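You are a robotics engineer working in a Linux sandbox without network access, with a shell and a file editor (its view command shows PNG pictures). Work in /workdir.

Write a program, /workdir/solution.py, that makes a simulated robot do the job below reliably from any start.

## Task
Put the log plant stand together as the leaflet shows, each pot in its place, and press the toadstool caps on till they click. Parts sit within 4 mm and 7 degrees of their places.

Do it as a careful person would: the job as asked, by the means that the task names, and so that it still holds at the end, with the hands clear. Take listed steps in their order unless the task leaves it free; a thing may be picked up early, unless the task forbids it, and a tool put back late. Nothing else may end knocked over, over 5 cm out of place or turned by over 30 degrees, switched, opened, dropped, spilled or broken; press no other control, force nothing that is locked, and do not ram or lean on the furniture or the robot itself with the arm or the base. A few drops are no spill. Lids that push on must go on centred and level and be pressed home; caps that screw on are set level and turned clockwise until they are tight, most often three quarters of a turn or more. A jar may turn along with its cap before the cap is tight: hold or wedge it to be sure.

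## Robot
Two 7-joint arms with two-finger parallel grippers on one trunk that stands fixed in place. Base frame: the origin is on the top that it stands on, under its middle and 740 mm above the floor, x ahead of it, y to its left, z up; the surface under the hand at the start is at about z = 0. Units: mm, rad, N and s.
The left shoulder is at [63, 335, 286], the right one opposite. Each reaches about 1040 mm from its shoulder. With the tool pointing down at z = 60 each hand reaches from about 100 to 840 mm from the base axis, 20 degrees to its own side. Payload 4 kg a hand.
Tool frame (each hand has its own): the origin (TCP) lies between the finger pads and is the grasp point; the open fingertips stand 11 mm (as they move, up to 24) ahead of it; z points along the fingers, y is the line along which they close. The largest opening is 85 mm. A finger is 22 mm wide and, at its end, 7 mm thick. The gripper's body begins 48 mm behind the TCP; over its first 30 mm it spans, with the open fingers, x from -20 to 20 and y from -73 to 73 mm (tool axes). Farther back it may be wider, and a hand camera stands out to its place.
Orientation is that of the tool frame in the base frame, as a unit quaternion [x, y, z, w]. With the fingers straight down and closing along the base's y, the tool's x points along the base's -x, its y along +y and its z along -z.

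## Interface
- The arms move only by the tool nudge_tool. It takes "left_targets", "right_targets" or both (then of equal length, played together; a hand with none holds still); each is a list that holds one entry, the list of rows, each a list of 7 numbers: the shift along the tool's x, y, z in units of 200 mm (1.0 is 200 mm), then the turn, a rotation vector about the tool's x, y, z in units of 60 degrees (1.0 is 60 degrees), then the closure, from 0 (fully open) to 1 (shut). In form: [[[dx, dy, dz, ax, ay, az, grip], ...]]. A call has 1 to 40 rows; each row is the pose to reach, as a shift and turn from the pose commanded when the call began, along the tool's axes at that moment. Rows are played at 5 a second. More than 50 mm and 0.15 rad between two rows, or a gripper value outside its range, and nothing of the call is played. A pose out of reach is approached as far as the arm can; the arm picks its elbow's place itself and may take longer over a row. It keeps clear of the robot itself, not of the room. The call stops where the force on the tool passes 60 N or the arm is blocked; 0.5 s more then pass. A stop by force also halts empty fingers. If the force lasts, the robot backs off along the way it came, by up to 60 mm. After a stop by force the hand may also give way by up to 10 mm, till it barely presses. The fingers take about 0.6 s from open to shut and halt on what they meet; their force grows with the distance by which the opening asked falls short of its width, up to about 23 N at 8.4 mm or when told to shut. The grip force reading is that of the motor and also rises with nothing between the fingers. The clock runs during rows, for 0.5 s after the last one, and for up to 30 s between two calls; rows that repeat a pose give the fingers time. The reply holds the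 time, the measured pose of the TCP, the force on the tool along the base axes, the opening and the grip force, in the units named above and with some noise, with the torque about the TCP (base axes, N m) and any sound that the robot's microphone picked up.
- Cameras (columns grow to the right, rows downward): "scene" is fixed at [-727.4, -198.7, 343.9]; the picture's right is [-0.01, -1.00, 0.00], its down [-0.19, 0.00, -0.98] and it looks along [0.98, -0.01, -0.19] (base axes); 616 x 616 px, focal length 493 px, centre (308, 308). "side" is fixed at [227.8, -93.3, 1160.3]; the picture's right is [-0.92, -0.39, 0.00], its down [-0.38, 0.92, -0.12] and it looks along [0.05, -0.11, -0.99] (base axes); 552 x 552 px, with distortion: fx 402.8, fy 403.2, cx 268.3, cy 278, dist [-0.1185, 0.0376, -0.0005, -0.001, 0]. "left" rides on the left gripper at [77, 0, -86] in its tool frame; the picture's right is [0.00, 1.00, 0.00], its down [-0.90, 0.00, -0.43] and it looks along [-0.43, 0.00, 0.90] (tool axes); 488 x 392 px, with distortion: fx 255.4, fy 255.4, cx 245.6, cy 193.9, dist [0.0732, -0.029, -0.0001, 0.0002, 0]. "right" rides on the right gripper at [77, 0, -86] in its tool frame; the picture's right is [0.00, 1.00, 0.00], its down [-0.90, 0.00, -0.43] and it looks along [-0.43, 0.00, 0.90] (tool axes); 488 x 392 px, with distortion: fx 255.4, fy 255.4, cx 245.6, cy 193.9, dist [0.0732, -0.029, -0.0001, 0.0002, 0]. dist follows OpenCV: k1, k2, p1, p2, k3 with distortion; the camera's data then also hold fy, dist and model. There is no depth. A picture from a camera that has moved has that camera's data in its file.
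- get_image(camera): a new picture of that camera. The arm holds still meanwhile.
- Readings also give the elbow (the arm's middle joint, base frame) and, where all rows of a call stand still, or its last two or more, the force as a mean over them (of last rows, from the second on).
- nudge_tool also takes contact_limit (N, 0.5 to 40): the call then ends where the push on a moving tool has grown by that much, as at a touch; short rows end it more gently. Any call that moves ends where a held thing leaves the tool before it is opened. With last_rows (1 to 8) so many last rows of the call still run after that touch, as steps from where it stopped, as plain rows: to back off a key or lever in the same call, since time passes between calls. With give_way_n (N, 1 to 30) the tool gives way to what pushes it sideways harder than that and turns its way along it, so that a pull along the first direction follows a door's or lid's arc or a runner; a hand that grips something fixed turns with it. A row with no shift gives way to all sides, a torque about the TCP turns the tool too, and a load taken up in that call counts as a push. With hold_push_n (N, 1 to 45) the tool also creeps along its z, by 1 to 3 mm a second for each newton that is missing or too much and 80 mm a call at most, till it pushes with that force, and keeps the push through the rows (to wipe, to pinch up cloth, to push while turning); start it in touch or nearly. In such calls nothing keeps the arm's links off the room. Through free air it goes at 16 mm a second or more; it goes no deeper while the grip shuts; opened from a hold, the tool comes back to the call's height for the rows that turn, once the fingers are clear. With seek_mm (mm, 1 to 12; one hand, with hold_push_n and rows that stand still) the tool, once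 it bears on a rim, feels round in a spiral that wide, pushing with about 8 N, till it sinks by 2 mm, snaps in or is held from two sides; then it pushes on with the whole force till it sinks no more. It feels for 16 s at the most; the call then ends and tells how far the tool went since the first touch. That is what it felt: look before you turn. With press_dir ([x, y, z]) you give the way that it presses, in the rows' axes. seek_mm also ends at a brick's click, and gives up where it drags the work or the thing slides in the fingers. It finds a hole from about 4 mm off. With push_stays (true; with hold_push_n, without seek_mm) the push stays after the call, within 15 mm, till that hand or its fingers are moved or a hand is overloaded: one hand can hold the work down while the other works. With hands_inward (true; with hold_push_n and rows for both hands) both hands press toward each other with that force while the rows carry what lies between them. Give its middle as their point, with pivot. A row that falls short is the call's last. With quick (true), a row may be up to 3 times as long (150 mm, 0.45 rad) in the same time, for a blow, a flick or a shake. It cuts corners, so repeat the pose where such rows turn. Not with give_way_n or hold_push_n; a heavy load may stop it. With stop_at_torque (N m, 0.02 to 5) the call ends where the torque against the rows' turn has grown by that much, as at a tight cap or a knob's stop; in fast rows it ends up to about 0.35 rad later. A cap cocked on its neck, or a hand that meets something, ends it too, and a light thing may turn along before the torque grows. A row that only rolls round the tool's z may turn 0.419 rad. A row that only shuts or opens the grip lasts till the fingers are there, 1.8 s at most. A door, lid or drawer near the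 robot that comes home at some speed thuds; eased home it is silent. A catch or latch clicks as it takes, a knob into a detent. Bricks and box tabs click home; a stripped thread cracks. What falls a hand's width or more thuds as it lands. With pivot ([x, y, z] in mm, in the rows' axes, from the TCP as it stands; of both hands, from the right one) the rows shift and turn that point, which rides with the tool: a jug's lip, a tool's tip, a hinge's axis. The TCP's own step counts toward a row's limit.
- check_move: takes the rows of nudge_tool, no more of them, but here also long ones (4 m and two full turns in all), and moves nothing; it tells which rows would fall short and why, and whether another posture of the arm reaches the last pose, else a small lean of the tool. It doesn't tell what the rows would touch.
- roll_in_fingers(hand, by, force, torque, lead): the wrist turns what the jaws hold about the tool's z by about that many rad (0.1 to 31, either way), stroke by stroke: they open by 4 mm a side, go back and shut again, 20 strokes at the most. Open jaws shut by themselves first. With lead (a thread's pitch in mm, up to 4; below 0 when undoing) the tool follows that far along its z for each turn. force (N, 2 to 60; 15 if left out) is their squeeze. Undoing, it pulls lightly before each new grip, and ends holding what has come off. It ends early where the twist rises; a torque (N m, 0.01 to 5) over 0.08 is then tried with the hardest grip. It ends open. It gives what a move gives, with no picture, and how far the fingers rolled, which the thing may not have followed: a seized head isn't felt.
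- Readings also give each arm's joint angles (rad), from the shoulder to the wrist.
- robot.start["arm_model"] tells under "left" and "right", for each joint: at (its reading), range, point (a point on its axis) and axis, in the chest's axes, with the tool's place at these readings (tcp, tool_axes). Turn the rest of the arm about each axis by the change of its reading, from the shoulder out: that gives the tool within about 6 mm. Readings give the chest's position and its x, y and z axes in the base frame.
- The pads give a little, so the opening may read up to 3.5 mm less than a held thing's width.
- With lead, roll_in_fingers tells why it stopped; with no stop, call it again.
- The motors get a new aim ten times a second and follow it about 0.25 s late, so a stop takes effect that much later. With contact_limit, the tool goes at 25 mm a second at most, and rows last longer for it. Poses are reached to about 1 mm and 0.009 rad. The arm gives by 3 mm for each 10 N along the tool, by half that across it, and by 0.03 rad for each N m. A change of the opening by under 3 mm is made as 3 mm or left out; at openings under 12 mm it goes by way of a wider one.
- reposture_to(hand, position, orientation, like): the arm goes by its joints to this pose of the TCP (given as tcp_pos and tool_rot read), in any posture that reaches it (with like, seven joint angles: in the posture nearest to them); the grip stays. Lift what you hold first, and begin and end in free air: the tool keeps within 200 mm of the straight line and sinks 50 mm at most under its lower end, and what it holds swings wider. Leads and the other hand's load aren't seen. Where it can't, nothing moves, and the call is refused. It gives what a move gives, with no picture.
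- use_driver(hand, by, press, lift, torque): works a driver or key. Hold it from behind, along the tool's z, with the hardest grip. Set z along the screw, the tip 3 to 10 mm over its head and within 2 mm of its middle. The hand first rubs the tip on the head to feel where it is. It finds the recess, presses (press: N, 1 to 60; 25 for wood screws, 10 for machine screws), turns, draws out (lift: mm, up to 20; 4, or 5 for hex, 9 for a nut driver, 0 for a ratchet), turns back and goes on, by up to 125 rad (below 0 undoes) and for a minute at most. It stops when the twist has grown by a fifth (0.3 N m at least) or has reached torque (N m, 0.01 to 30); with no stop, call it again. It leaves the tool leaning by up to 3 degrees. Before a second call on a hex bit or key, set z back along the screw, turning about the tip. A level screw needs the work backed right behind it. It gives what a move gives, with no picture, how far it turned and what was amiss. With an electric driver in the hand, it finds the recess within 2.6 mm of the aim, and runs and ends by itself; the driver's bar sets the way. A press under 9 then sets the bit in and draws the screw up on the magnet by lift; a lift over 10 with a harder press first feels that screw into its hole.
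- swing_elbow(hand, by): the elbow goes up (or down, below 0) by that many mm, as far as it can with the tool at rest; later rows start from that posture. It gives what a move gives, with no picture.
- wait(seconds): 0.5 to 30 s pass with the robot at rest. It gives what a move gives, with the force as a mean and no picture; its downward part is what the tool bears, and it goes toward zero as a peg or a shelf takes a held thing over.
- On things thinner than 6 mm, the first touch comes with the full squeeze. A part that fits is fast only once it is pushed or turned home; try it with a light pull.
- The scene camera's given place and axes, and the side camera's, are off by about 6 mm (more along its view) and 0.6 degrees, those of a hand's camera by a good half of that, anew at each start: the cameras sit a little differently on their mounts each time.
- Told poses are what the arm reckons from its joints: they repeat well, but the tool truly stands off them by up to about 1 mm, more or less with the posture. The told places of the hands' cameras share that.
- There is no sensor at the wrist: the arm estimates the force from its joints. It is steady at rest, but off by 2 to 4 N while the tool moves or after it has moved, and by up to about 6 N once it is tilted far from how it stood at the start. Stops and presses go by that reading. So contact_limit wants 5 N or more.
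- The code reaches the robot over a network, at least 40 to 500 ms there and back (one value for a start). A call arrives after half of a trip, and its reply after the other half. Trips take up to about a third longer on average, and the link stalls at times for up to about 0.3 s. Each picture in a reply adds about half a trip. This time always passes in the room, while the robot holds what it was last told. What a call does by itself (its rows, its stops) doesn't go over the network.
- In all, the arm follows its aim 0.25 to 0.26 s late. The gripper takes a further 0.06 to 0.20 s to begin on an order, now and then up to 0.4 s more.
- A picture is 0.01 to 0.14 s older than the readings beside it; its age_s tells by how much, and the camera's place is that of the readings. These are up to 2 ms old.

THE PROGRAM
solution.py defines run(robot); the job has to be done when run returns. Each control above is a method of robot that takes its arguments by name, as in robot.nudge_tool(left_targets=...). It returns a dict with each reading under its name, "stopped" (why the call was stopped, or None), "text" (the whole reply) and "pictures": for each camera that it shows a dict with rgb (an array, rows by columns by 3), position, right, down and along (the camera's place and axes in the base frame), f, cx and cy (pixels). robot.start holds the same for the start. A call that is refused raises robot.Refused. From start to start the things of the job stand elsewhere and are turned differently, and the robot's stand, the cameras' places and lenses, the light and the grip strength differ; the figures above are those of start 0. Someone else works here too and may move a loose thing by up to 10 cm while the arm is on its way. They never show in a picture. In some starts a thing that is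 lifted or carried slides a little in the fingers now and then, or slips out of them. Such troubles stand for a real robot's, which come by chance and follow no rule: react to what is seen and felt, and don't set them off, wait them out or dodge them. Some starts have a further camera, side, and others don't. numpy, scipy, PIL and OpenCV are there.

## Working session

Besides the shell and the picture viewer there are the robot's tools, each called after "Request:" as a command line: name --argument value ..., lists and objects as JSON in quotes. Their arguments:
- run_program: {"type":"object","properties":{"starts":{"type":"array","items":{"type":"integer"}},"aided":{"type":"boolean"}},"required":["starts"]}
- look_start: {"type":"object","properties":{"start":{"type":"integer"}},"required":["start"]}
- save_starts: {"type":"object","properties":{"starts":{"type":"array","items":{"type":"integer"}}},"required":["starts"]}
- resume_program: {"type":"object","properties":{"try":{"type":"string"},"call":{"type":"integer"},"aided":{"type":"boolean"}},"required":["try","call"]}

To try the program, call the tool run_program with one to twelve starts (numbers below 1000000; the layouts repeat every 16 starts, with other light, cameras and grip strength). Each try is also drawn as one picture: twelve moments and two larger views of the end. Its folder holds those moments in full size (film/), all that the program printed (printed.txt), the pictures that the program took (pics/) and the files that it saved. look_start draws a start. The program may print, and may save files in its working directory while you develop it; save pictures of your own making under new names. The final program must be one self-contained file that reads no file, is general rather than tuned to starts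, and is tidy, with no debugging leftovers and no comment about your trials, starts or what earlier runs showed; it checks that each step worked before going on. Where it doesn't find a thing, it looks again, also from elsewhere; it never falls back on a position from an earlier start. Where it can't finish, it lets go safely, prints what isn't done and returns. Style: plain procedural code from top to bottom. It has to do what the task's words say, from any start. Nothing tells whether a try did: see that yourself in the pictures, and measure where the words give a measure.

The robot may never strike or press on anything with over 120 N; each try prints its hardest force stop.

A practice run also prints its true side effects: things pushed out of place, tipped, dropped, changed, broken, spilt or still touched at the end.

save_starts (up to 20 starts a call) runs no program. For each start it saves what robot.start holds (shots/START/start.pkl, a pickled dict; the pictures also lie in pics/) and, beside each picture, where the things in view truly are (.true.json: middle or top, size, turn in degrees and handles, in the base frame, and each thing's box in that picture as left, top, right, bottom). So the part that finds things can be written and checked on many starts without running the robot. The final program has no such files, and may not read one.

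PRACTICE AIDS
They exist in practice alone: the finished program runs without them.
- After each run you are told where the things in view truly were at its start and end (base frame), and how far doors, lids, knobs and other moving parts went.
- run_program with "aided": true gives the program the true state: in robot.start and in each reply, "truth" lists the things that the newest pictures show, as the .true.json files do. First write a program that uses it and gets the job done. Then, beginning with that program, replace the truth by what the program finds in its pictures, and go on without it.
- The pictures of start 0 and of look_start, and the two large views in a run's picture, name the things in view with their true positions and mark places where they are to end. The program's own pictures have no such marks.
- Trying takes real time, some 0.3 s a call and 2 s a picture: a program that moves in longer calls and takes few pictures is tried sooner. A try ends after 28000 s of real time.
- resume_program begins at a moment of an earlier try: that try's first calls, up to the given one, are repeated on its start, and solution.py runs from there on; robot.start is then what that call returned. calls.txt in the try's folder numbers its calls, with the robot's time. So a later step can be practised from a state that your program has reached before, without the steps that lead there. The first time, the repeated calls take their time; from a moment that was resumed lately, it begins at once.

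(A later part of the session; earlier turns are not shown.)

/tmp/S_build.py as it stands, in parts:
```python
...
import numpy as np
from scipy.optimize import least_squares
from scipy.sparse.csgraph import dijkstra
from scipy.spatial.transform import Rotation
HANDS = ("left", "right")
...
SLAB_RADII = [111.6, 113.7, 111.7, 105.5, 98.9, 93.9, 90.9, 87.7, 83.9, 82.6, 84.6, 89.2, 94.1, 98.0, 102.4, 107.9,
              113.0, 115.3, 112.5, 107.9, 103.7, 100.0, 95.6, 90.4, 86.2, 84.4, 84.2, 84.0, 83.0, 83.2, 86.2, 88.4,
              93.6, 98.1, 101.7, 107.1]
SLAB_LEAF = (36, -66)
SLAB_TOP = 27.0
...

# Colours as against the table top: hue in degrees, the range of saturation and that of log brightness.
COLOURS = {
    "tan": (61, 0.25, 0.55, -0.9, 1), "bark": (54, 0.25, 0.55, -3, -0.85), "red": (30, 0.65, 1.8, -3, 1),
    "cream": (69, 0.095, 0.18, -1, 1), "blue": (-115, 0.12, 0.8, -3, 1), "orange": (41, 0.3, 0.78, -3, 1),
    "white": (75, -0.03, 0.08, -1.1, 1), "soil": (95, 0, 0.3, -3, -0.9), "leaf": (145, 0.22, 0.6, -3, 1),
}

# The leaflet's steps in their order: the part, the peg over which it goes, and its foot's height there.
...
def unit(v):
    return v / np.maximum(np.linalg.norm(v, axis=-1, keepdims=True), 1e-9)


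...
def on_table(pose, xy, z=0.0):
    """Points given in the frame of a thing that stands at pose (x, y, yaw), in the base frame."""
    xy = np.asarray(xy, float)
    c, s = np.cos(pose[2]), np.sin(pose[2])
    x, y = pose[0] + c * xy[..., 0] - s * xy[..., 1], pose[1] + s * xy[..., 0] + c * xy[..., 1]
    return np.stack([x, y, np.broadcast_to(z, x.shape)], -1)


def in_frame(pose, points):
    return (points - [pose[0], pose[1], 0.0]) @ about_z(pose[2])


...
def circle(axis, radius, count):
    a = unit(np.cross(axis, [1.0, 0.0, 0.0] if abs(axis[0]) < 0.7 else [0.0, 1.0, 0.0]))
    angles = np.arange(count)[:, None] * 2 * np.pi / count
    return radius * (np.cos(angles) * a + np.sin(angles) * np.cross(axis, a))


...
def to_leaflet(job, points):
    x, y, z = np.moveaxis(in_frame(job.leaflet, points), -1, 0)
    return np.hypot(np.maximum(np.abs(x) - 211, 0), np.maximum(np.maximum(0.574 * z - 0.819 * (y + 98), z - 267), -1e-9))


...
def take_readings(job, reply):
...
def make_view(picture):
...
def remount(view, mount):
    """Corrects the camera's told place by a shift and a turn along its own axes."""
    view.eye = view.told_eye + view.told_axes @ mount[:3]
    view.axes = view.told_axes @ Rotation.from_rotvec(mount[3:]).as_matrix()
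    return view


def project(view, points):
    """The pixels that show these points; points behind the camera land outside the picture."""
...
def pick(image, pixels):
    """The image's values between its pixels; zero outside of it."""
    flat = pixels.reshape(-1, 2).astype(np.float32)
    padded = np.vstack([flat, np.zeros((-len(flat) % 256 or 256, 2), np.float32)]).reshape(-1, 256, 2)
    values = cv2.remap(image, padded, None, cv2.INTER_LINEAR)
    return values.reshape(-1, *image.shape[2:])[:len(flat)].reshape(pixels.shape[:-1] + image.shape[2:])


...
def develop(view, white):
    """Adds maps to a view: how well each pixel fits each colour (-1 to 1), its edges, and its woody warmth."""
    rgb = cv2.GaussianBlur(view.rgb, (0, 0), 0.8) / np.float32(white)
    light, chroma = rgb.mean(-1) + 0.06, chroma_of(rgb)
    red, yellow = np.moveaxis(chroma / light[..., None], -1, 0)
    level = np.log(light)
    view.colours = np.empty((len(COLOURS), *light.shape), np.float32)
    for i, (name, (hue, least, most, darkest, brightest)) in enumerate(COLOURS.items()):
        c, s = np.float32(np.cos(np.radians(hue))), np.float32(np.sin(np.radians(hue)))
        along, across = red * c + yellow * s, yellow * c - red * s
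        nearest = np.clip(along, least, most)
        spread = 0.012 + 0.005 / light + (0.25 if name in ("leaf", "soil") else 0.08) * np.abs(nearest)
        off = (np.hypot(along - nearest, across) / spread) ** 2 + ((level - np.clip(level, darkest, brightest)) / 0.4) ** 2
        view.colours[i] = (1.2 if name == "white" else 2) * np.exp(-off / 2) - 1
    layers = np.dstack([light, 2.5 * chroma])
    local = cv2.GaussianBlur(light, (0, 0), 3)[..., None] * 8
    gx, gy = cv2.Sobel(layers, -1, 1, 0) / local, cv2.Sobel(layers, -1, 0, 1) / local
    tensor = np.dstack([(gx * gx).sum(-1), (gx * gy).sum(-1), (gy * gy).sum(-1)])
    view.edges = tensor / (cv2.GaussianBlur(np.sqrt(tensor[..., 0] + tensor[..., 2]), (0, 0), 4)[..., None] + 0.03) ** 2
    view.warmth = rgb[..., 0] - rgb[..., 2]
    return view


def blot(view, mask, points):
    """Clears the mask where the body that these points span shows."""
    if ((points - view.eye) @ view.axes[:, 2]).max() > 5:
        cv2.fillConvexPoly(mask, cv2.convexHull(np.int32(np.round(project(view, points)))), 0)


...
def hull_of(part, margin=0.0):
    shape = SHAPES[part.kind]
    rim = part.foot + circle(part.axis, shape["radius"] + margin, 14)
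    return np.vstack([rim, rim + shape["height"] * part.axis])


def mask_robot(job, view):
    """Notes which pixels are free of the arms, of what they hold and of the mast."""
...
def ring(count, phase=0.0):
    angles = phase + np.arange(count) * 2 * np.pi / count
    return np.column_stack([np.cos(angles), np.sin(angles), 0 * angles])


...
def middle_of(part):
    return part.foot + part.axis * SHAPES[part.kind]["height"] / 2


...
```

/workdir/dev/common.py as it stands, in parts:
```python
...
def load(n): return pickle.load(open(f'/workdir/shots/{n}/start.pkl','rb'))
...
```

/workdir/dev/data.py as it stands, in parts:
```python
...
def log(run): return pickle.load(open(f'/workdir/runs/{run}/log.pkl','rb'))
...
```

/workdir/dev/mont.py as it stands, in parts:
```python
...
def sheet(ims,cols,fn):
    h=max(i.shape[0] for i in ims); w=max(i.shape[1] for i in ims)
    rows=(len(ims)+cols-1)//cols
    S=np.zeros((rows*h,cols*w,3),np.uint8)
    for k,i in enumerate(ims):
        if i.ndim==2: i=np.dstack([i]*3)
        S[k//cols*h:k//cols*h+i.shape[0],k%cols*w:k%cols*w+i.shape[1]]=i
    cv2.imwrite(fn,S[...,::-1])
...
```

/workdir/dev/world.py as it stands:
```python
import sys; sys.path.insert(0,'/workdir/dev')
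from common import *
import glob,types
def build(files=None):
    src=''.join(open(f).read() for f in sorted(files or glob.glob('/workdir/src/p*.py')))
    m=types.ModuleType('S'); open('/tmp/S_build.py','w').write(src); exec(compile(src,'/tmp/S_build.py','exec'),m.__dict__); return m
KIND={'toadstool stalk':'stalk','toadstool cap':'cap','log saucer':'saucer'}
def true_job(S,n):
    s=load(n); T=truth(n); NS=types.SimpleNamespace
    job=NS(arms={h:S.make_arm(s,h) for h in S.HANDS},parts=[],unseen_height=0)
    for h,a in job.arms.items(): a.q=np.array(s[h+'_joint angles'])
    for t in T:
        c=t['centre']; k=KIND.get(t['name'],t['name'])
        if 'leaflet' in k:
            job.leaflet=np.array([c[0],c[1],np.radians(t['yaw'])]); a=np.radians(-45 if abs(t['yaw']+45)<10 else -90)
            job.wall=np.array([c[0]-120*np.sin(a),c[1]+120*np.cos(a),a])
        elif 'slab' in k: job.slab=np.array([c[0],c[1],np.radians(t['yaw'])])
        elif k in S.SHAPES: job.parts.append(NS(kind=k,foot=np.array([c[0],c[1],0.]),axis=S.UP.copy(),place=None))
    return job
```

View /workdir/view/v.png

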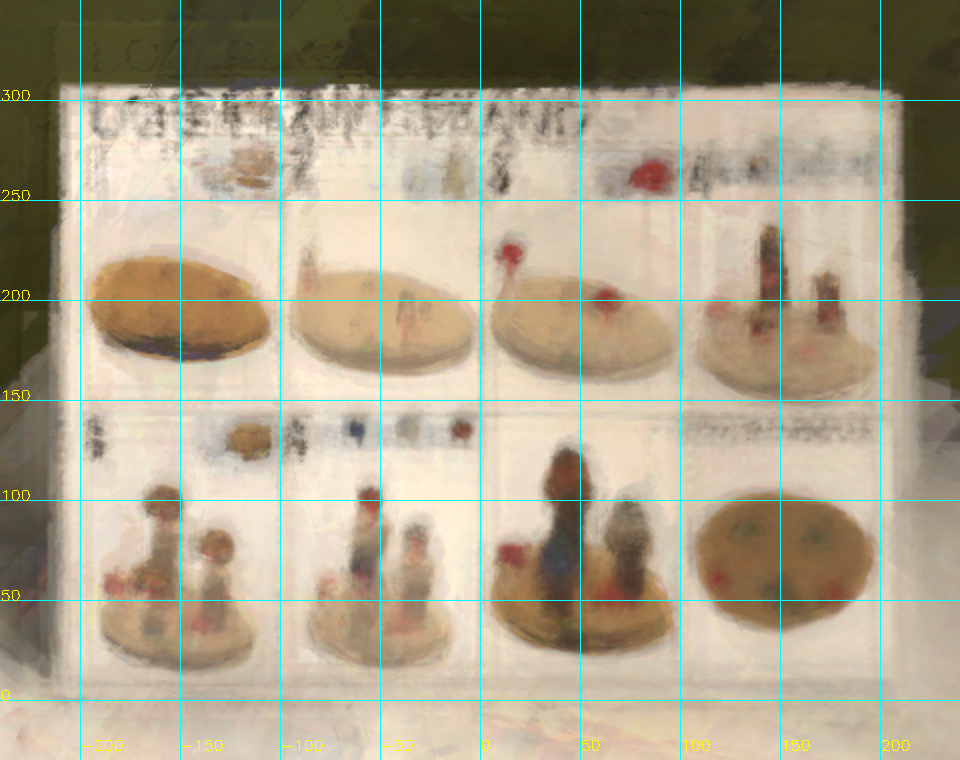

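```bash
cd /workdir && grep -h -B3 MOVED runs/00[6-9]*/printed.txt | cut -c1-150 | grep -E "MOVED|nudge" | head -20; grep -h -E "^(STEP|MOVED|DROP [a-z]* )" runs/009_start0/printed.txt runs/009_start5/printed.txt | cut -c1-120 | head -40; sed -n 1,40p dev/o2.py
```

```text
  208 nudge l 268.7 [165.3, -192.9, 114.7] F [0.7, -1.0, 0.4] T [0.01, 0.04, -0.14] gap 75.6 0.1   
  209 nudge l 269.7 [165.9, -193.2, 39.8] F [0.8, -1.2, 0.7] T [0.03, 0.03, -0.14] gap 75.6 0.0   
  210 nudge l 270.7 [165.4, -192.9, 24.5] F [0.7, -0.2, 1.1] T [-0.07, -0.04, -0.03] gap 75.6 0.2   
MOVED saucer [ 162. -194.    0.] [  91. -160.   11.]
  274 nudge r 444.3 [470.2, -549.5, 44.2] F [-1.7, -1.2, 5.0] T [0.24, -0.21, 0.23] gap 61.6 0.1   
  276 nudge r 446.6 [470.1, -549.2, 44.4] F [-1.9, -1.2, 5.0] T [0.23, -0.23, 0.23] gap 44.0 22.9   
MOVED white pot [ 470. -549.    0.] [ 471. -550.   25.]
  144 nudge r 294.3 [50.7, 83.3, 116.4] F [-1.2, 0.0, 2.0] T [0.18, -0.33, 0.08] gap 55.9 0.0   
  145 nudge r 295.5 [50.4, 83.6, 41.0] F [-1.4, -0.5, 3.1] T [0.37, -0.18, 0.23] gap 55.9 0.0   
  146 nudge r 296.7 [49.9, 83.3, 25.4] F [-0.5, 0.1, 1.1] T [0.17, -0.04, 0.2] gap 55.9 0.1   
MOVED cap [48. 80.  0.] [108.  25.  10.]
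STEP stalk left left 0.0 2.5
STEP stalk right right 0.0 4.0
STEP cap left left 0.0 2.6
STEP cap right left 0.0 4.3
STEP short log short right -15.0 4.7
STEP medium log medium right 0.0 3.0
STEP tall log tall right 0.0 2.0
STEP saucer short left 0.0 4.3
STEP saucer medium right 0.0 2.6
STEP saucer tall right 0.0 3.4
STEP white pot medium right 0.0 2.8
MOVED white pot [ 470. -549.    0.] [ 471. -550.   25.]
STEP orange pot tall right 0.0 2.4
STEP stalk left left 0.0 2.4
STEP stalk right left -15.0 4.4
STEP cap left right -15.0 6.0
STEP cap right right -15.0 8.2
MOVED cap [48. 80.  0.] [108.  25.  10.]
STEP cap right right -30.0 6.9
STEP short log short left -15.0 4.7
STEP medium log medium right -30.0 8.7
STEP tall log tall left 0.0 3.5
STEP saucer short left -15.0 5.2
STEP saucer medium left -15.0 3.9
STEP saucer tall right 0.0 3.5
STEP blue pot short right -15.0 5.6
STEP white pot medium right 0.0 3.9
STEP orange pot tall right 0.0 2.3
from data import *
from scipy.interpolate import CubicSpline
S=build()
N=36; A=np.arange(N+1)*2*np.pi/N; T=np.arange(144)*2*np.pi/144
def outline(r):
    sp=CubicSpline(A,np.append(r,r[0]),bc_type='periodic'); P=sp(T)[:,None]*np.c_[np.cos(T),np.sin(T)]
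    t=np.roll(P,-1,0)-np.roll(P,1,0); n=S.unit(np.c_[t[:,1],-t[:,0]]); return P,n
def ref(L,cam):
    out=[]
    for e in [e for e in L if e['cam']==cam][:12]:
        im=cv2.GaussianBlur(e['pic']['rgb'].astype(np.float32),(0,0),1.5)[:215]
        l=np.log(im+4); f=np.stack([l.mean(-1),l[...,0]-l[...,1],(l[...,0]+l[...,1])/2-l[...,2]],-1).reshape(-1,3)
        m=(np.abs(f[:,1])<0.15)&(np.abs(f[:,2]-0.05)<0.22)&(f[:,0]>4.2)
        out.append(np.median(im.reshape(-1,3)[m],0))
    return np.median(out,0)
D=[]
for run in RUNS:
    L=log(run); d=NS(run=run,views=[],mount={c:np.zeros(6) for c in S.HANDS})
    W={c:ref(L,c) for c in S.HANDS}
    for e in L:
        if e['tag'] in('cal',):
            v=S.make_view(e['pic']); v.cam=e['cam']; b=v.rgb/W[v.cam]; v.warm=cv2.GaussianBlur(b[...,0]-b[...,2],(0,0),0.8).astype(np.float32)
            v.warm[225:]=0; d.views.append(v); d.truth=slab_truth(e)
    d.slab=d.truth.copy(); D.append(d)
r=1/np.hypot(np.cos(A[:-1])/112,np.sin(A[:-1])/83)
def edges(v,slab,P,n,reach):
    s=np.linspace(-reach-2,reach+2,int(8*(reach+2))+1)
    px=S.project(v,S.on_table(slab,P[:,None]+s[:,None]*n[:,None],27))
    prof=S.pick(v.warm,px); k=4
    g=prof[:,:-2*k]-prof[:,2*k:]; i=g.argmax(1); ii=np.clip(i,1,g.shape[1]-2); a=np.arange(len(P))
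    # half level crossing
    pos=s[k:-k][ii]
    w=np.maximum(g-0.5*g.max(1,keepdims=True),0)*(np.abs(s[k:-k]-pos[:,None])<2.5); pos=(w*s[k:-k]).sum(1)/(w.sum(1)+1e-9)
    inside=(px[...,0].min(1)>2)&(px[...,0].max(1)<485)&(px[...,1].min(1)>2)&(px[...,1].max(1)<220)
    ok=inside&(i==ii)&(g.max(1)>0.08)
    hit=S.project(v,S.on_table(slab,P+pos[:,None]*n,27)); t=np.c_[-n[:,1],n[:,0]]
    tang=S.unit(S.project(v,S.on_table(slab,P+pos[:,None]*n+t,27))-hit)
    return np.flatnonzero(ok),hit[ok],np.c_[-tang[:,1],tang[:,0]][ok]
for it,reach in enumerate((16,12,10,6,4,2,2)):
    P,n=outline(r)
```

```bash
cd /workdir && python - <<'E'
s=open('src/p0_head.py').read()
s=s.replace('''from scipy.optimize import least_squares
''','''from scipy.interpolate import CubicSpline
''')
s=s.replace('''# Colours as against''','''# The leaflet's drawings, by which it is told: middle and half sizes across and up its sloping face, and darkness.
DRAWINGS = [(-150, 196, 46, 25, 1), (-48, 189, 46, 25, 0.5), (51, 186, 46, 25, 0.5), (152, 175, 46, 25, 0.5),
            (146, 212, 9, 26, 1), (-151, 38, 39, 22, 0.55), (-158, 78, 10, 30, 0.7), (-49, 37, 37, 20, 0.5),
            (-55, 78, 9, 30, 0.7), (51, 48, 46, 25, 1), (44, 92, 13, 38, 1.2), (75, 80, 10, 20, 1),
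            (152, 70, 44, 34, 1.1), (-70, 292, 130, 12, 0.6)]

# Colours as against''')
s=s.replace('''"leaf": (145, 0.22, 0.6, -3, 1),
''','''"leaf": (145, 0.22, 0.6, -3, 1),
    "moss": (115, 0.3, 0.9, -3, 1),
''')
open('src/p0_head.py','w').write(s)
s=open('src/p1_arm.py').read()
s=s.replace("0.574 * z - 0.819 * (y + 98)","0.5 * z - 0.866 * (y + 101)")
open('src/p1_arm.py','w').write(s)
s=open('src/p3a_view.py').read()
s=s.replace('''name in ("leaf", "soil")''','''name in ("leaf", "moss", "soil")''')
open('src/p3a_view.py','w').write(s)
E
cat > src/p3c_room.py <<'E'


# ---------------------------------------------------------------- finding the leaflet, the wall and the slab

def search_flat(job, score, middle, spread, count, size):
    """The pose (x, y, yaw) that scores best, and its score: many are tried, and the best are varied ever less."""
    poses = np.array(middle) + np.array(spread) * job.random.uniform(-1, 1, (count, 3))
    for step, keep in zip((20, 14, 9, 6, 4, 2, 0), (120, 60, 30, 15, 8, 4, 1)):
        scores = np.concatenate([score(some.T[..., None]) for some in np.array_split(poses, len(poses) // 500 + 1)])
        best = poses[np.argsort(-scores)[:keep]]
        poses = np.vstack([best, np.repeat(best, 20, 0) + job.random.normal(0, step, (20 * keep, 3)) * [1, 1, 1 / size]])
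    return best[0], scores.max()


def darkness_of(view):
    return -np.log(cv2.GaussianBlur(view.rgb[..., 2], (0, 0), 0.008 * view.focal[0]) + 15)


def find_leaflet(job, views):
    """The leaflet's pose, or None if the views don't show it."""
    across, up = np.moveaxis(job.random.uniform([-205, 5], [205, 300], (200, 2)), -1, 0)
    printed = np.max([dark * (np.hypot((across - u) / a, (up - v) / b) < 1) for u, v, a, b, dark in DRAWINGS], 0)
    maps = [np.dstack([darkness_of(view), view.free]) for view in views]

    def score(poses):
        points = on_table(poses, np.column_stack([across, up / 2 - 100]), 0.866 * up)
        total = 0
        for view, image in zip(views, maps):
            dark, free = np.moveaxis(pick(image, project(view, points)), -1, 0)
            free = free > 0.999
            count = free.sum(1, keepdims=True) + 1e-6
            a, b = ((v - (v * free).sum(1, keepdims=True) / count) * free for v in (dark, printed))
            total += (a * b).sum(1) / np.sqrt(((a * a).sum(1) + 1) * ((b * b).sum(1) + 1)) * count[:, 0] / len(up)
        return total

    for count in (20000, 80000):
        pose, best = search_flat(job, score, (450, 0, -np.pi / 2), (350, 600, np.pi / 2), count, 170)
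        if best > 0.5:
            return pose
    return None


def find_wall(job, views):
    """The line, behind the leaflet, where the light table top meets the dark wall."""
    along = np.arange(-800, 800, 10.0)
    guess = np.append(on_table(job.leaflet, (0, 120))[:2], job.leaflet[2])
    maps = [np.dstack([darkness_of(view), mask_of(job, view)]) for view in views]

    def score(poses):
        total = -np.abs(in_frame(guess, on_table(poses, (0, 0)))[:, 0]).sum(1) / 4 - 60 * np.abs(poses[2, :, 0] - guess[2])
        for view, image in zip(views, maps):
            front, back = (pick(image, project(view, on_table(poses, np.column_stack([along, 0 * along + y])))) for y in (-9, 9))
            free = np.minimum(front[..., 1], back[..., 1]) > 0.999
            total += (np.clip(back[..., 0] - front[..., 0], 0, 1.3) * free).sum(1) * (1 if view.hand else 0.5)
        return total

    return search_flat(job, score, guess, (30, 30, 0.08), 600, 600)[0]


def slab_outline():
    """Points round the slab's pale face, and the outward way at each."""
    radius = CubicSpline(np.arange(0, 361, 10), SLAB_RADII + SLAB_RADII[:1], bc_type="periodic")
    points = radius(np.arange(144) * 2.5)[:, None] * ring(144)[:, :2]
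    return points, unit(np.roll(points, -1, 0) - np.roll(points, 1, 0))[:, ::-1] * [1, -1]


def search_slab(job, views, middle, spread):
    """Roughly where the slab lies within this area; None if the views don't show it."""
    points, outward = slab_outline()
    spots = np.vstack([points[::6] - 7 * outward[::6], points[3::6] + 14 * outward[3::6], points[::18] / 2,
                       SLAB_LEAF + 4 * ring(4)[:, :2]])
    weights = np.repeat([[1, 0], [-0.6, 0], [1, 0], [0, 2]], [24, 24, 8, 4], 0)
    maps = [np.dstack([view.colours[list(COLOURS).index(name)] * mask_of(job, view) for name in ("tan", "moss")]) for view in views]

    def score(poses):
        placed = on_table(poses, spots, SLAB_TOP)
        return sum((pick(image, project(view, placed)) * weights).sum((1, 2)) for view, image in zip(views, maps))

    pose, best = search_flat(job, score, (*middle, 0), (spread, spread, np.pi), int(spread ** 2 / 25) + 2000, 40)
    return pose if best > 22 else None


def slab_edges(view, mask, slab, reach):
    """The outline's points at which the wood's edge shows within reach, how far out, and how many are in sight."""
    points, outward = slab_outline()
    steps = np.arange(-reach - 2, reach + 2.1, 0.25)
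    pixels = project(view, on_table(slab, points[:, None] + steps[:, None] * outward[:, None], SLAB_TOP))
    warmth, in_view = pick(view.warmth, pixels), pick(mask, pixels).min(1) > 0.99
    drop, steps = warmth[:, :-8] - warmth[:, 8:], steps[4:-4]
    steepest = steps[drop.argmax(1)]
    weights = np.maximum(drop - drop.max(1, keepdims=True) / 2, 0) * (np.abs(steps - steepest[:, None]) < 2.5)
    found = in_view & (np.abs(steepest) < reach + 1) & (drop.max(1) > 0.06)
    return points[found], outward[found], (weights @ steps)[found] / weights[found].sum(1), in_view.sum()


def fit_slab(job, views, slab, doubt, calibrate=False):
    """Fits the slab's outline to the views, from a pose that may be off by doubt.

    With calibrate, the cameras' mounts are fitted too, and a small error in the arm's pose at each view.
    Gives the pose, and for each view the number of points in sight and the share of them that fit."""
    masks = [mask_of(job, view) for view in views]
    spreads = np.concatenate([[doubt, doubt, doubt / 100], np.repeat([3.5, 0.0075] * 2 + [0.5, 0.0015] * len(views), 3) * calibrate])
    state = np.zeros(len(spreads))
    nudges = np.diag([0.1, 0.1, 0.001] + [0.1] * 3 + [0.001] * 3)
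    for reach in np.geomspace(max(2.5 * doubt, 3), 2, 7):
        rows, misses, fits = [np.eye(len(state))], [-state], []
        change = state * spreads
        for i, (view, mask) in enumerate(zip(views, masks)):
            shared, own = 3 + 6 * HANDS.index(view.hand) + np.arange(6), 15 + 6 * i + np.arange(6)
            pose, mount = slab + change[:3], job.arms[view.hand].mount * (not calibrate) + change[shared] + change[own]
            points, outward, off, count = slab_edges(remount(view, mount), mask, pose, reach)
            at, across, along = (project(view, on_table(pose, points + way, SLAB_TOP)) for way in (0, outward, outward[:, ::-1] * [1, -1]))
            normal = unit(along - at)[:, ::-1] * [1, -1]
            miss = off * np.sum((across - at) * normal, 1)
            slopes = [np.sum((project(remount(view, mount + d[3:]), on_table(pose + d[:3], points, SLAB_TOP)) - at) * normal, 1) / d.sum()
                      for d in nudges]
            row = np.zeros((len(points), len(state)))
            row[:, np.concatenate([[0, 1, 2], shared, own])] = np.column_stack(slopes + slopes[3:])
            weight = 1 / (0.8 * np.hypot(1, off / (0.25 * reach)))
            rows.append(row * spreads * weight[:, None])
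            misses.append(miss * weight)
            fits.append((count, np.sum(np.abs(off) < 1) / max(count, 1), np.abs(state[own]).max()))
            remount(view, mount)
        state += np.linalg.lstsq(np.vstack(rows), np.concatenate(misses), rcond=None)[0]
    change = state * spreads
    counts, shares, strains = np.array(fits).T
    return SimpleNamespace(pose=slab + change[:3], mounts=change[3:15].reshape(2, 6), counts=counts, shares=shares, strains=strains)
E
cat >> src/p3a_view.py <<'E'


def mask_of(job, view, behind=None):
    """The pixels that are free of the robot, the leaflet and the known parts; or only of those in front of a part."""
    mask = view.free.copy()
    face = [(x, y, z) for x in np.linspace(-218, 218, 9) for y, z in ((-106, 0), (-28, 136), (52, 272), (100, 0))]
    if behind is None:
        blot(view, mask, on_table(job.leaflet, np.array(face)[:, :2], np.array(face)[:, 2]))
    for part in job.parts:
        if behind is None or np.linalg.norm(middle_of(part) - view.eye) < np.linalg.norm(middle_of(behind) - view.eye) - 1:
            blot(view, mask, hull_of(part, 1.0))
    return mask
E
cat > dev/l2.py <<'E'
from data import *
import time
S=build()
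src=open('/tmp/S_build.py').read()
sf=S.search_flat
def spy(*a):
    r=sf(*a); spy.best=r[1]; return r
S.search_flat=spy
for n in range(16):
    job=true_job(S,n); s=load(n); job.random=np.random.default_rng(int(sys.argv[1])); S.take_readings(job,s); job.parts=[]
    V=[]
    for c in ('scene','left','right'):
        v=S.make_view(s['pictures'][c]); v.hand=c if c in S.HANDS else None; S.mask_robot(job,v); V.append(v)
    t=time.time(); L,W=job.leaflet,job.wall
    job.leaflet=S.find_leaflet(job,V); b=spy.best; t1=time.time()
    if job.leaflet is None: print(n,'none',b); continue
    w=S.find_wall(job,V)
    print(n,((job.leaflet-L)*[1,1,57.3]).round(1),round(b,2),'wall',S.in_frame(W,np.append(w[:2],0))[:2].round(),np.degrees(w[2]).round(1),round(spy.best),round(t1-t,1),round(time.time()-t1,1))
E
cd dev && python l2.py 0
```

```text
0 [-0.7 -2.2  3.4] 1.09 wall [-7. -2.] -44.2 15 1.0 0.2
1 [0.5 1.  1.3] 1.4 wall [-3. -9.] -89.6 71 0.9 0.2
2 [ 1.8 -0.6 -0.7] 0.92 wall [-0.  0.] -45.2 24 0.8 0.2
3 [-1.5  1.5  1. ] 1.44 wall [-1. -7.] -45.7 32 1.0 0.2
4 [-1.7 -3.5  1.1] 0.63 wall [ 5. -4.] -46.8 1 0.9 0.2
5 [-7.6  2.   0.8] 1.02 wall [-6. 25.] -45.8 51 1.0 0.2
6 [0.  3.3 0.4] 1.25 wall [-3.  2.] -44.8 35 0.9 0.2
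7 [-1.  14.1 -1.5] 1.14 wall [-9. 10.] -45.8 46 1.0 0.3
8 [-17.   -6.1   6.2] 0.72 wall [-23.  -7.] -44.8 37 1.0 0.2
9 [-1.9  0.8  0.7] 1.03 wall [-1. -5.] -45.5 23 1.0 0.2
10 [-2.4  9.5  2.6] 1.13 wall [-19.  -2.] -90.3 95 1.0 0.2
11 [-2.   0.4  0.6] 0.97 wall [-4. -3.] -45.0 23 1.0 0.2
12 [-14.8  -3.5   4.2] 0.97 wall [-17. -14.] -44.2 17 0.9 0.2
13 [-2.4  0.9  2.2] 1.04 wall [-4. -2.] -44.4 51 0.9 0.2
14 [ 3.   2.3 -0.3] 1.11 wall [1. 5.] -44.7 33 1.0 0.3
15 [-2.  -0.9  1.4] 0.89 wall [-6. -2.] -41.0 17 1.1 0.3
```

```bash
cd /workdir/dev && cat > l3.py <<'E'
from data import *
import time
S=build(); ims=[]
sf=S.search_flat
def spy(job,score,*a):
    r=sf(job,score,*a); spy.best=r[1]; spy.score=score; return r
S.search_flat=spy
for n in (0,4,8,12,15,2):
    job=true_job(S,n); s=load(n); job.random=np.random.default_rng(0); S.take_readings(job,s); job.parts=[]
    V=[]; L=job.leaflet.copy(); out=[]
    for c in ('scene','left','right'):
        v=S.make_view(s['pictures'][c]); v.hand=c if c in S.HANDS else None; S.mask_robot(job,v); V.append(v)
        m=S.mask_of(job,v); im=np.uint8(v.rgb*(0.3+0.35*v.free+0.35*m)[...,None]*1.3).copy()
        for p in S.project(v,S.on_table(job.wall,np.c_[np.arange(-800,800,20),np.zeros(80)])): cv2.circle(im,tuple(np.int32(p)),1,(0,255,255),-1)
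        if c!='right': ims.append(im[:500])
        p=S.find_leaflet(job,[v]); out.append((c,round(spy.best,2),spy.score(L[:,None,None]).round(2),None if p is None else ((p-L)*[1,1,57.3]).round()))
    for v in V: v.free=S.mask_of(job,v)
    S.find_leaflet(job,V)
    print(n,out,'false',round(spy.best,2))
sheet(ims,4,'/workdir/view/v.png')
E
python l3.py
```

```text
0 [('scene', np.float64(0.59), array([0.48]), array([-31., -15.,  10.])), ('left', np.float64(0.61), array([0.49]), array([ 5.,  2., -0.])), ('right', np.float64(0.34), array([0.02]), None)] false 0.37
4 [('scene', np.float64(0.44), array([0.12]), None), ('left', np.float64(0.48), array([0.41]), None), ('right', np.float64(0.33), array([0.]), None)] false 0.34
8 [('scene', np.float64(0.36), array([0.19]), None), ('left', np.float64(0.47), array([0.39]), None), ('right', np.float64(0.38), array([0.05]), None)] false 0.39
12 [('scene', np.float64(0.49), array([0.4]), None), ('left', np.float64(0.47), array([0.4]), None), ('right', np.float64(0.4), array([0.04]), None)] false 0.33
15 [('scene', np.float64(0.42), array([0.31]), None), ('left', np.float64(0.44), array([0.38]), None), ('right', np.float64(0.43), array([0.04]), None)] false 0.32
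2 [('scene', np.float64(0.66), array([0.47]), array([43., -4., -1.])), ('left', np.float64(0.48), array([0.44]), None), ('right', np.float64(0.33), array([0.]), None)] false 0.48
```

View /workdir/view/v.png

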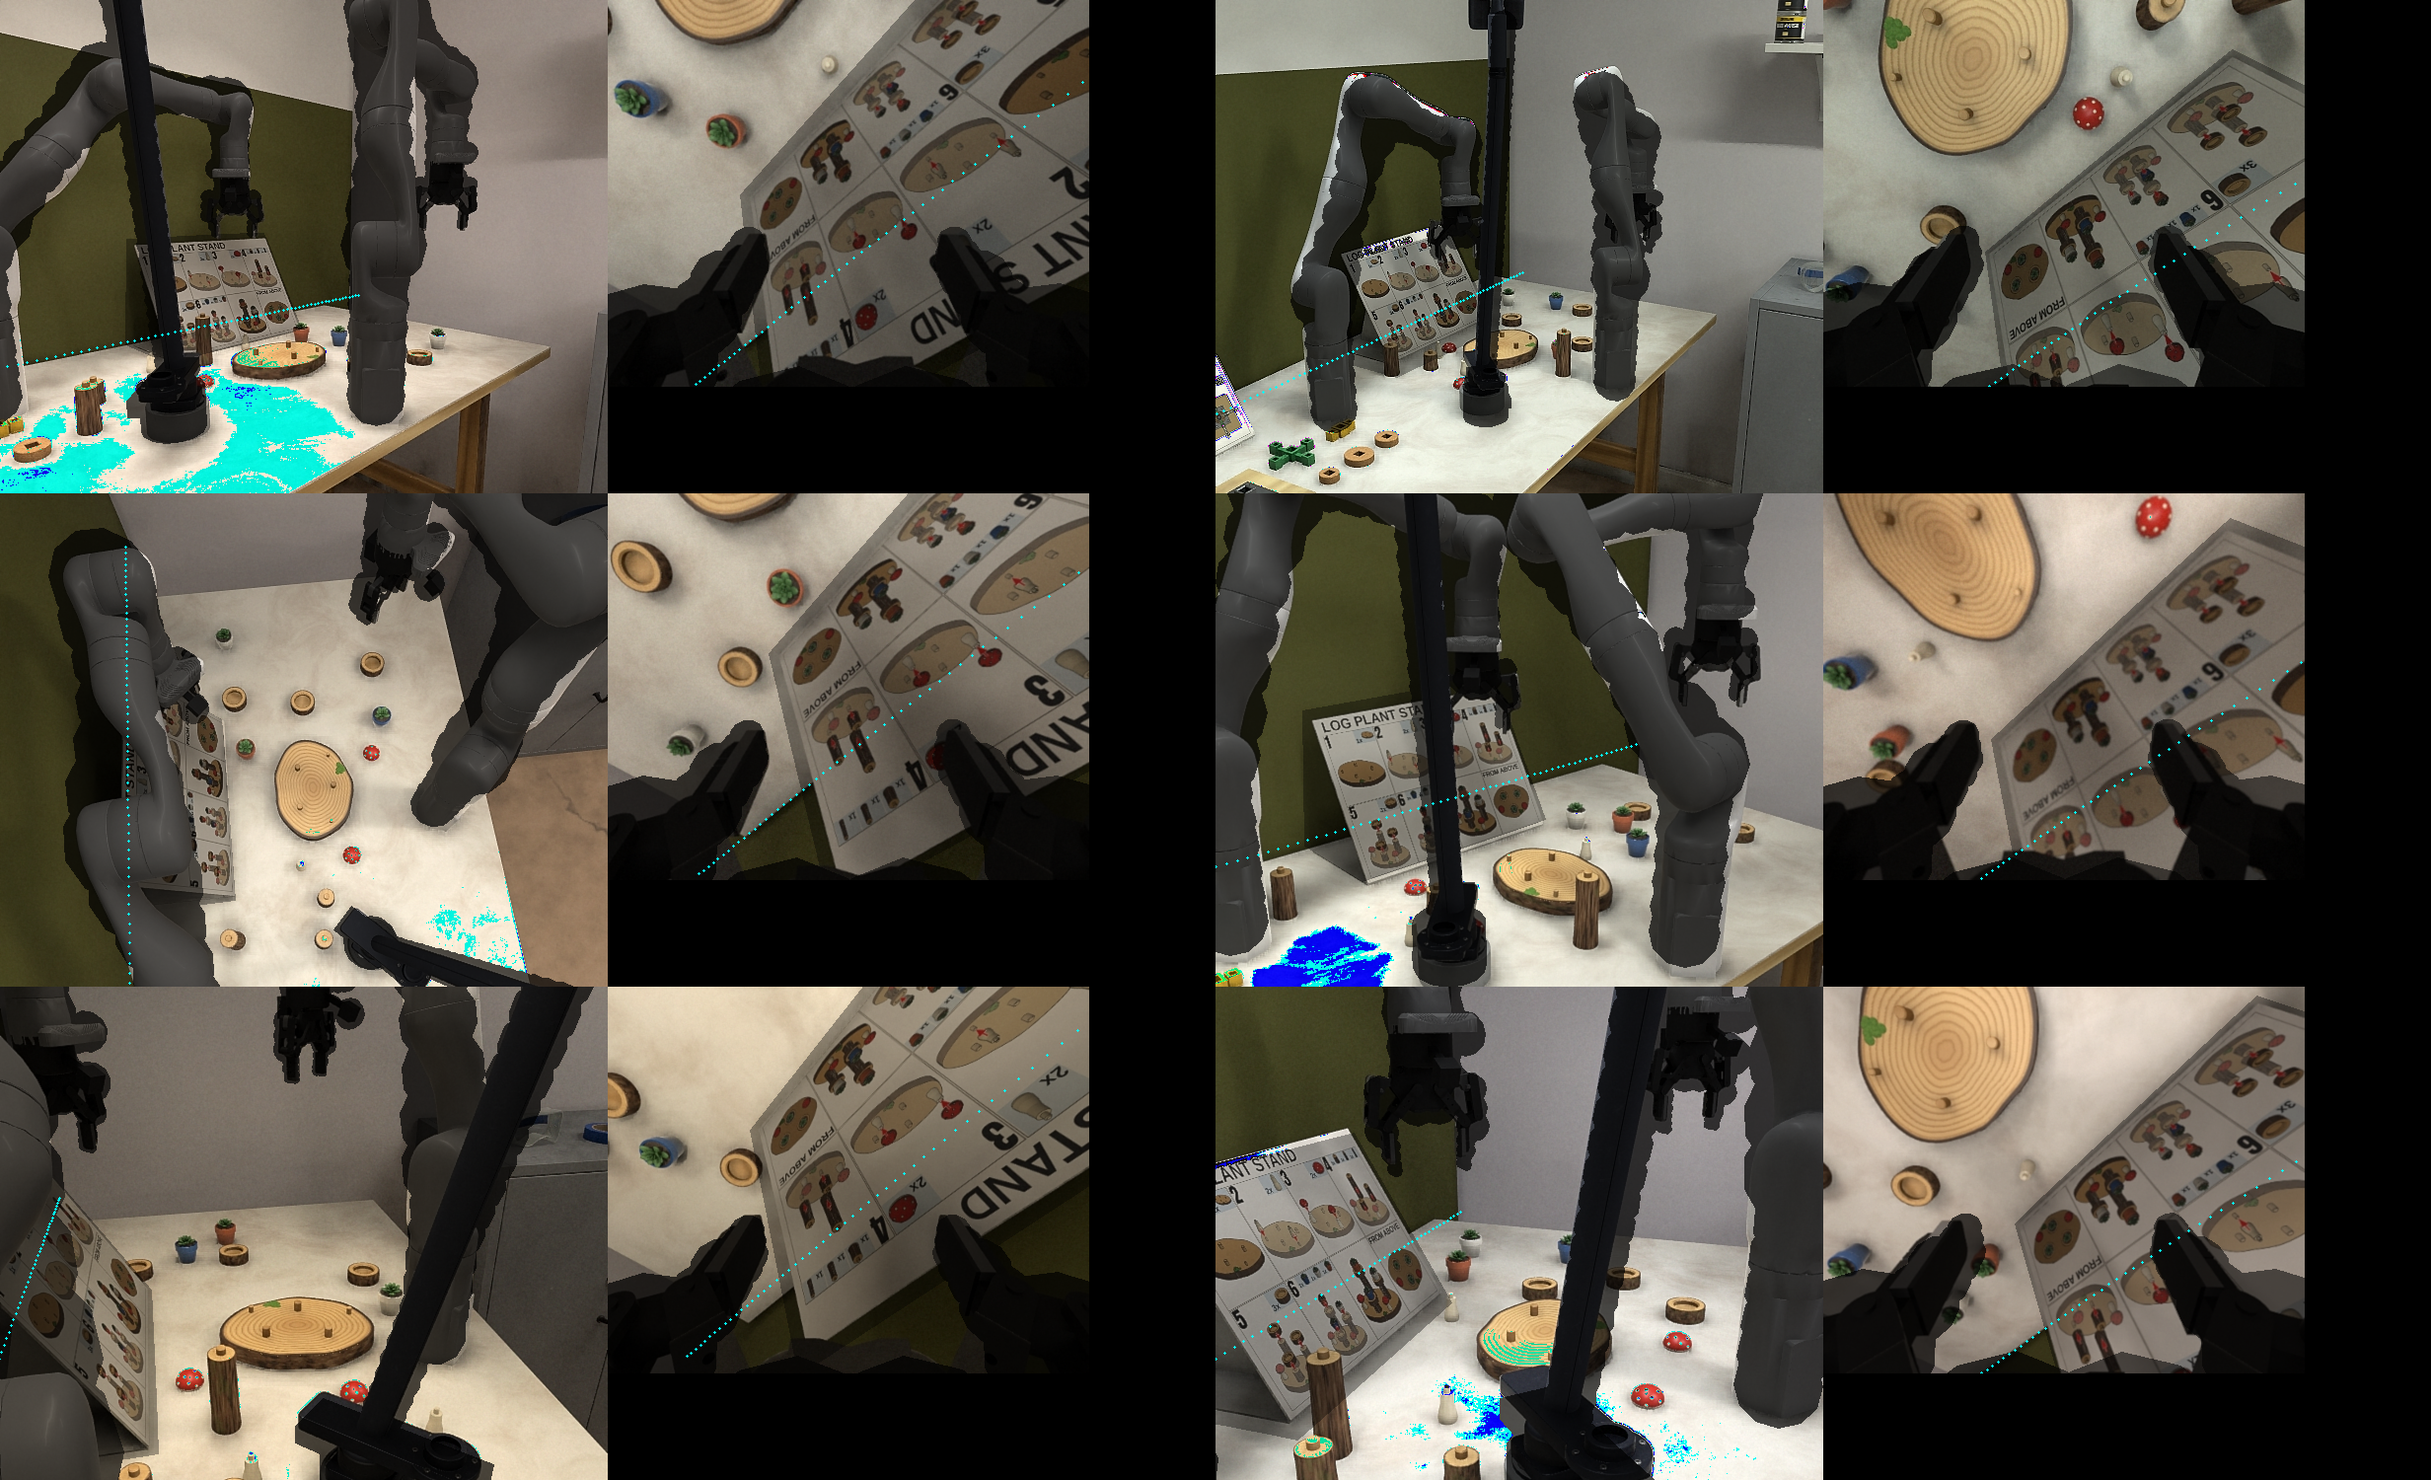

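```bash
cd /workdir && python - <<'E'
s=open('src/p3c_room.py').read()
a=s.index('def find_leaflet'); b=s.index('def find_wall')
s=s[:a]+'''def search_leaflet(job, views, middle, spread, count):
    """The leaflet's pose within this range, or None if the views don't show it."""
    across, up = (a.ravel() for a in np.meshgrid(np.arange(-202, 205, 15), np.arange(8, 305, 15)))
    printed = np.max([dark * np.clip((1 - np.hypot((across - u) / a, (up - v) / b)) * min(a, b) / 12 + 0.5, 0, 1)
                      for u, v, a, b, dark in DRAWINGS], 0)
    maps = [np.dstack([darkness_of(view), view.free]) for view in views]

    def score(poses):
        points = np.float32(on_table(poses, np.column_stack([across, up / 2 - 100]), 0.866 * up))
        total = 0
        for view, image in zip(views, maps):
            dark, free = np.moveaxis(pick(image, project(view, points)), -1, 0)
            free = free > 0.999
            shown = free.sum(1, keepdims=True) + 1e-6
            a, b = ((v - (v * free).sum(1, keepdims=True) / shown) * free for v in (dark, printed))
            likeness = (a * b).sum(1) / np.sqrt(((a * a).sum(1) + 1) * ((b * b).sum(1) + 1))
            total += likeness * np.abs(likeness) * shown[:, 0] / len(up)
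        return total

    pose, best = search_flat(job, score, middle, spread, count, 170)
    return pose if best > 0.2 else None


'''+s[b:]
s=s.replace('0.008 * view.focal[0]','(0.008 if view.hand else 0.012) * view.focal[0]')
open('src/p3c_room.py','w').write(s)
s=open('dev/l2.py').read()
s=s.replace("job.leaflet=S.find_leaflet(job,V); b=spy.best","A=((450,0,-np.pi/2),(350,600,np.pi/2),20000); job.leaflet=S.search_leaflet(job,V,*A); b=spy.best")
s=s.replace("    print(n,((job","    for v in V: v.free=S.mask_of(job,v)\n    wb=spy.best; S.search_leaflet(job,V,*A); fb=spy.best; spy.best=wb\n    print(n,'false',round(fb,2),((job")
open('dev/l2.py','w').write(s)
E
cd dev && python l2.py 0
```

```text
0 false 0.11 [2.3 1.2 0.4] 0.56 wall [-0.  3.] -45.0 15 2.4 2.8
1 false 0.19 [-1.6 -2.5  0.8] 0.92 wall [ 2. -6.] -89.6 71 2.6 3.0
2 false 0.14 [-4.3 -1.2  0.3] 0.62 wall [-4. -5.] -44.7 24 2.7 2.9
3 false 0.15 [-6.  -1.2  2.5] 1.0 wall [-8. -5.] -45.9 31 2.5 2.7
4 false 0.19 [-4.1 -0.3 -0.3] 0.46 wall [ 5. -4.] -48.9 2 2.4 2.7
5 false 0.11 [-3.5 -2.5  0.9] 0.62 wall [ 1. 24.] -45.8 59 2.5 2.8
6 false 0.14 [ 2.4  1.5 -0. ] 0.82 wall [1. 3.] -45.1 32 2.6 2.9
7 false 0.22 [-5.2  8.3  0.6] 0.65 wall [-11.   2.] -44.8 45 2.6 2.8
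8 false 0.17 [0.1 1.4 0.1] 0.47 wall [-1. -4.] -44.9 40 2.6 3.0
9 false 0.12 [-3.8 -0.6 -0.5] 0.66 wall [-2. -3.] -45.5 23 2.6 2.8
10 false 0.13 [0.9 4.4 1.1] 0.78 wall [-3. -1.] -90.3 95 2.7 2.9
11 false 0.17 [-0.2 -2.6  0.1] 0.61 wall [ 4. -4.] -45.1 21 2.6 2.8
12 false 0.17 [ 0.3 -0.2  0.1] 0.56 wall [-1.  0.] -45.7 18 2.5 3.0
13 false 0.1 [-1.4  0.8  0.9] 0.48 wall [-3. -1.] -44.5 52 2.7 2.9
14 false 0.18 [0.5 0.9 0. ] 0.71 wall [-0.  1.] -44.3 33 2.6 2.8
15 false 0.15 [-1.9 -1.3 -0. ] 0.54 wall [-2. -3.] -41.1 13 2.6 2.9
```

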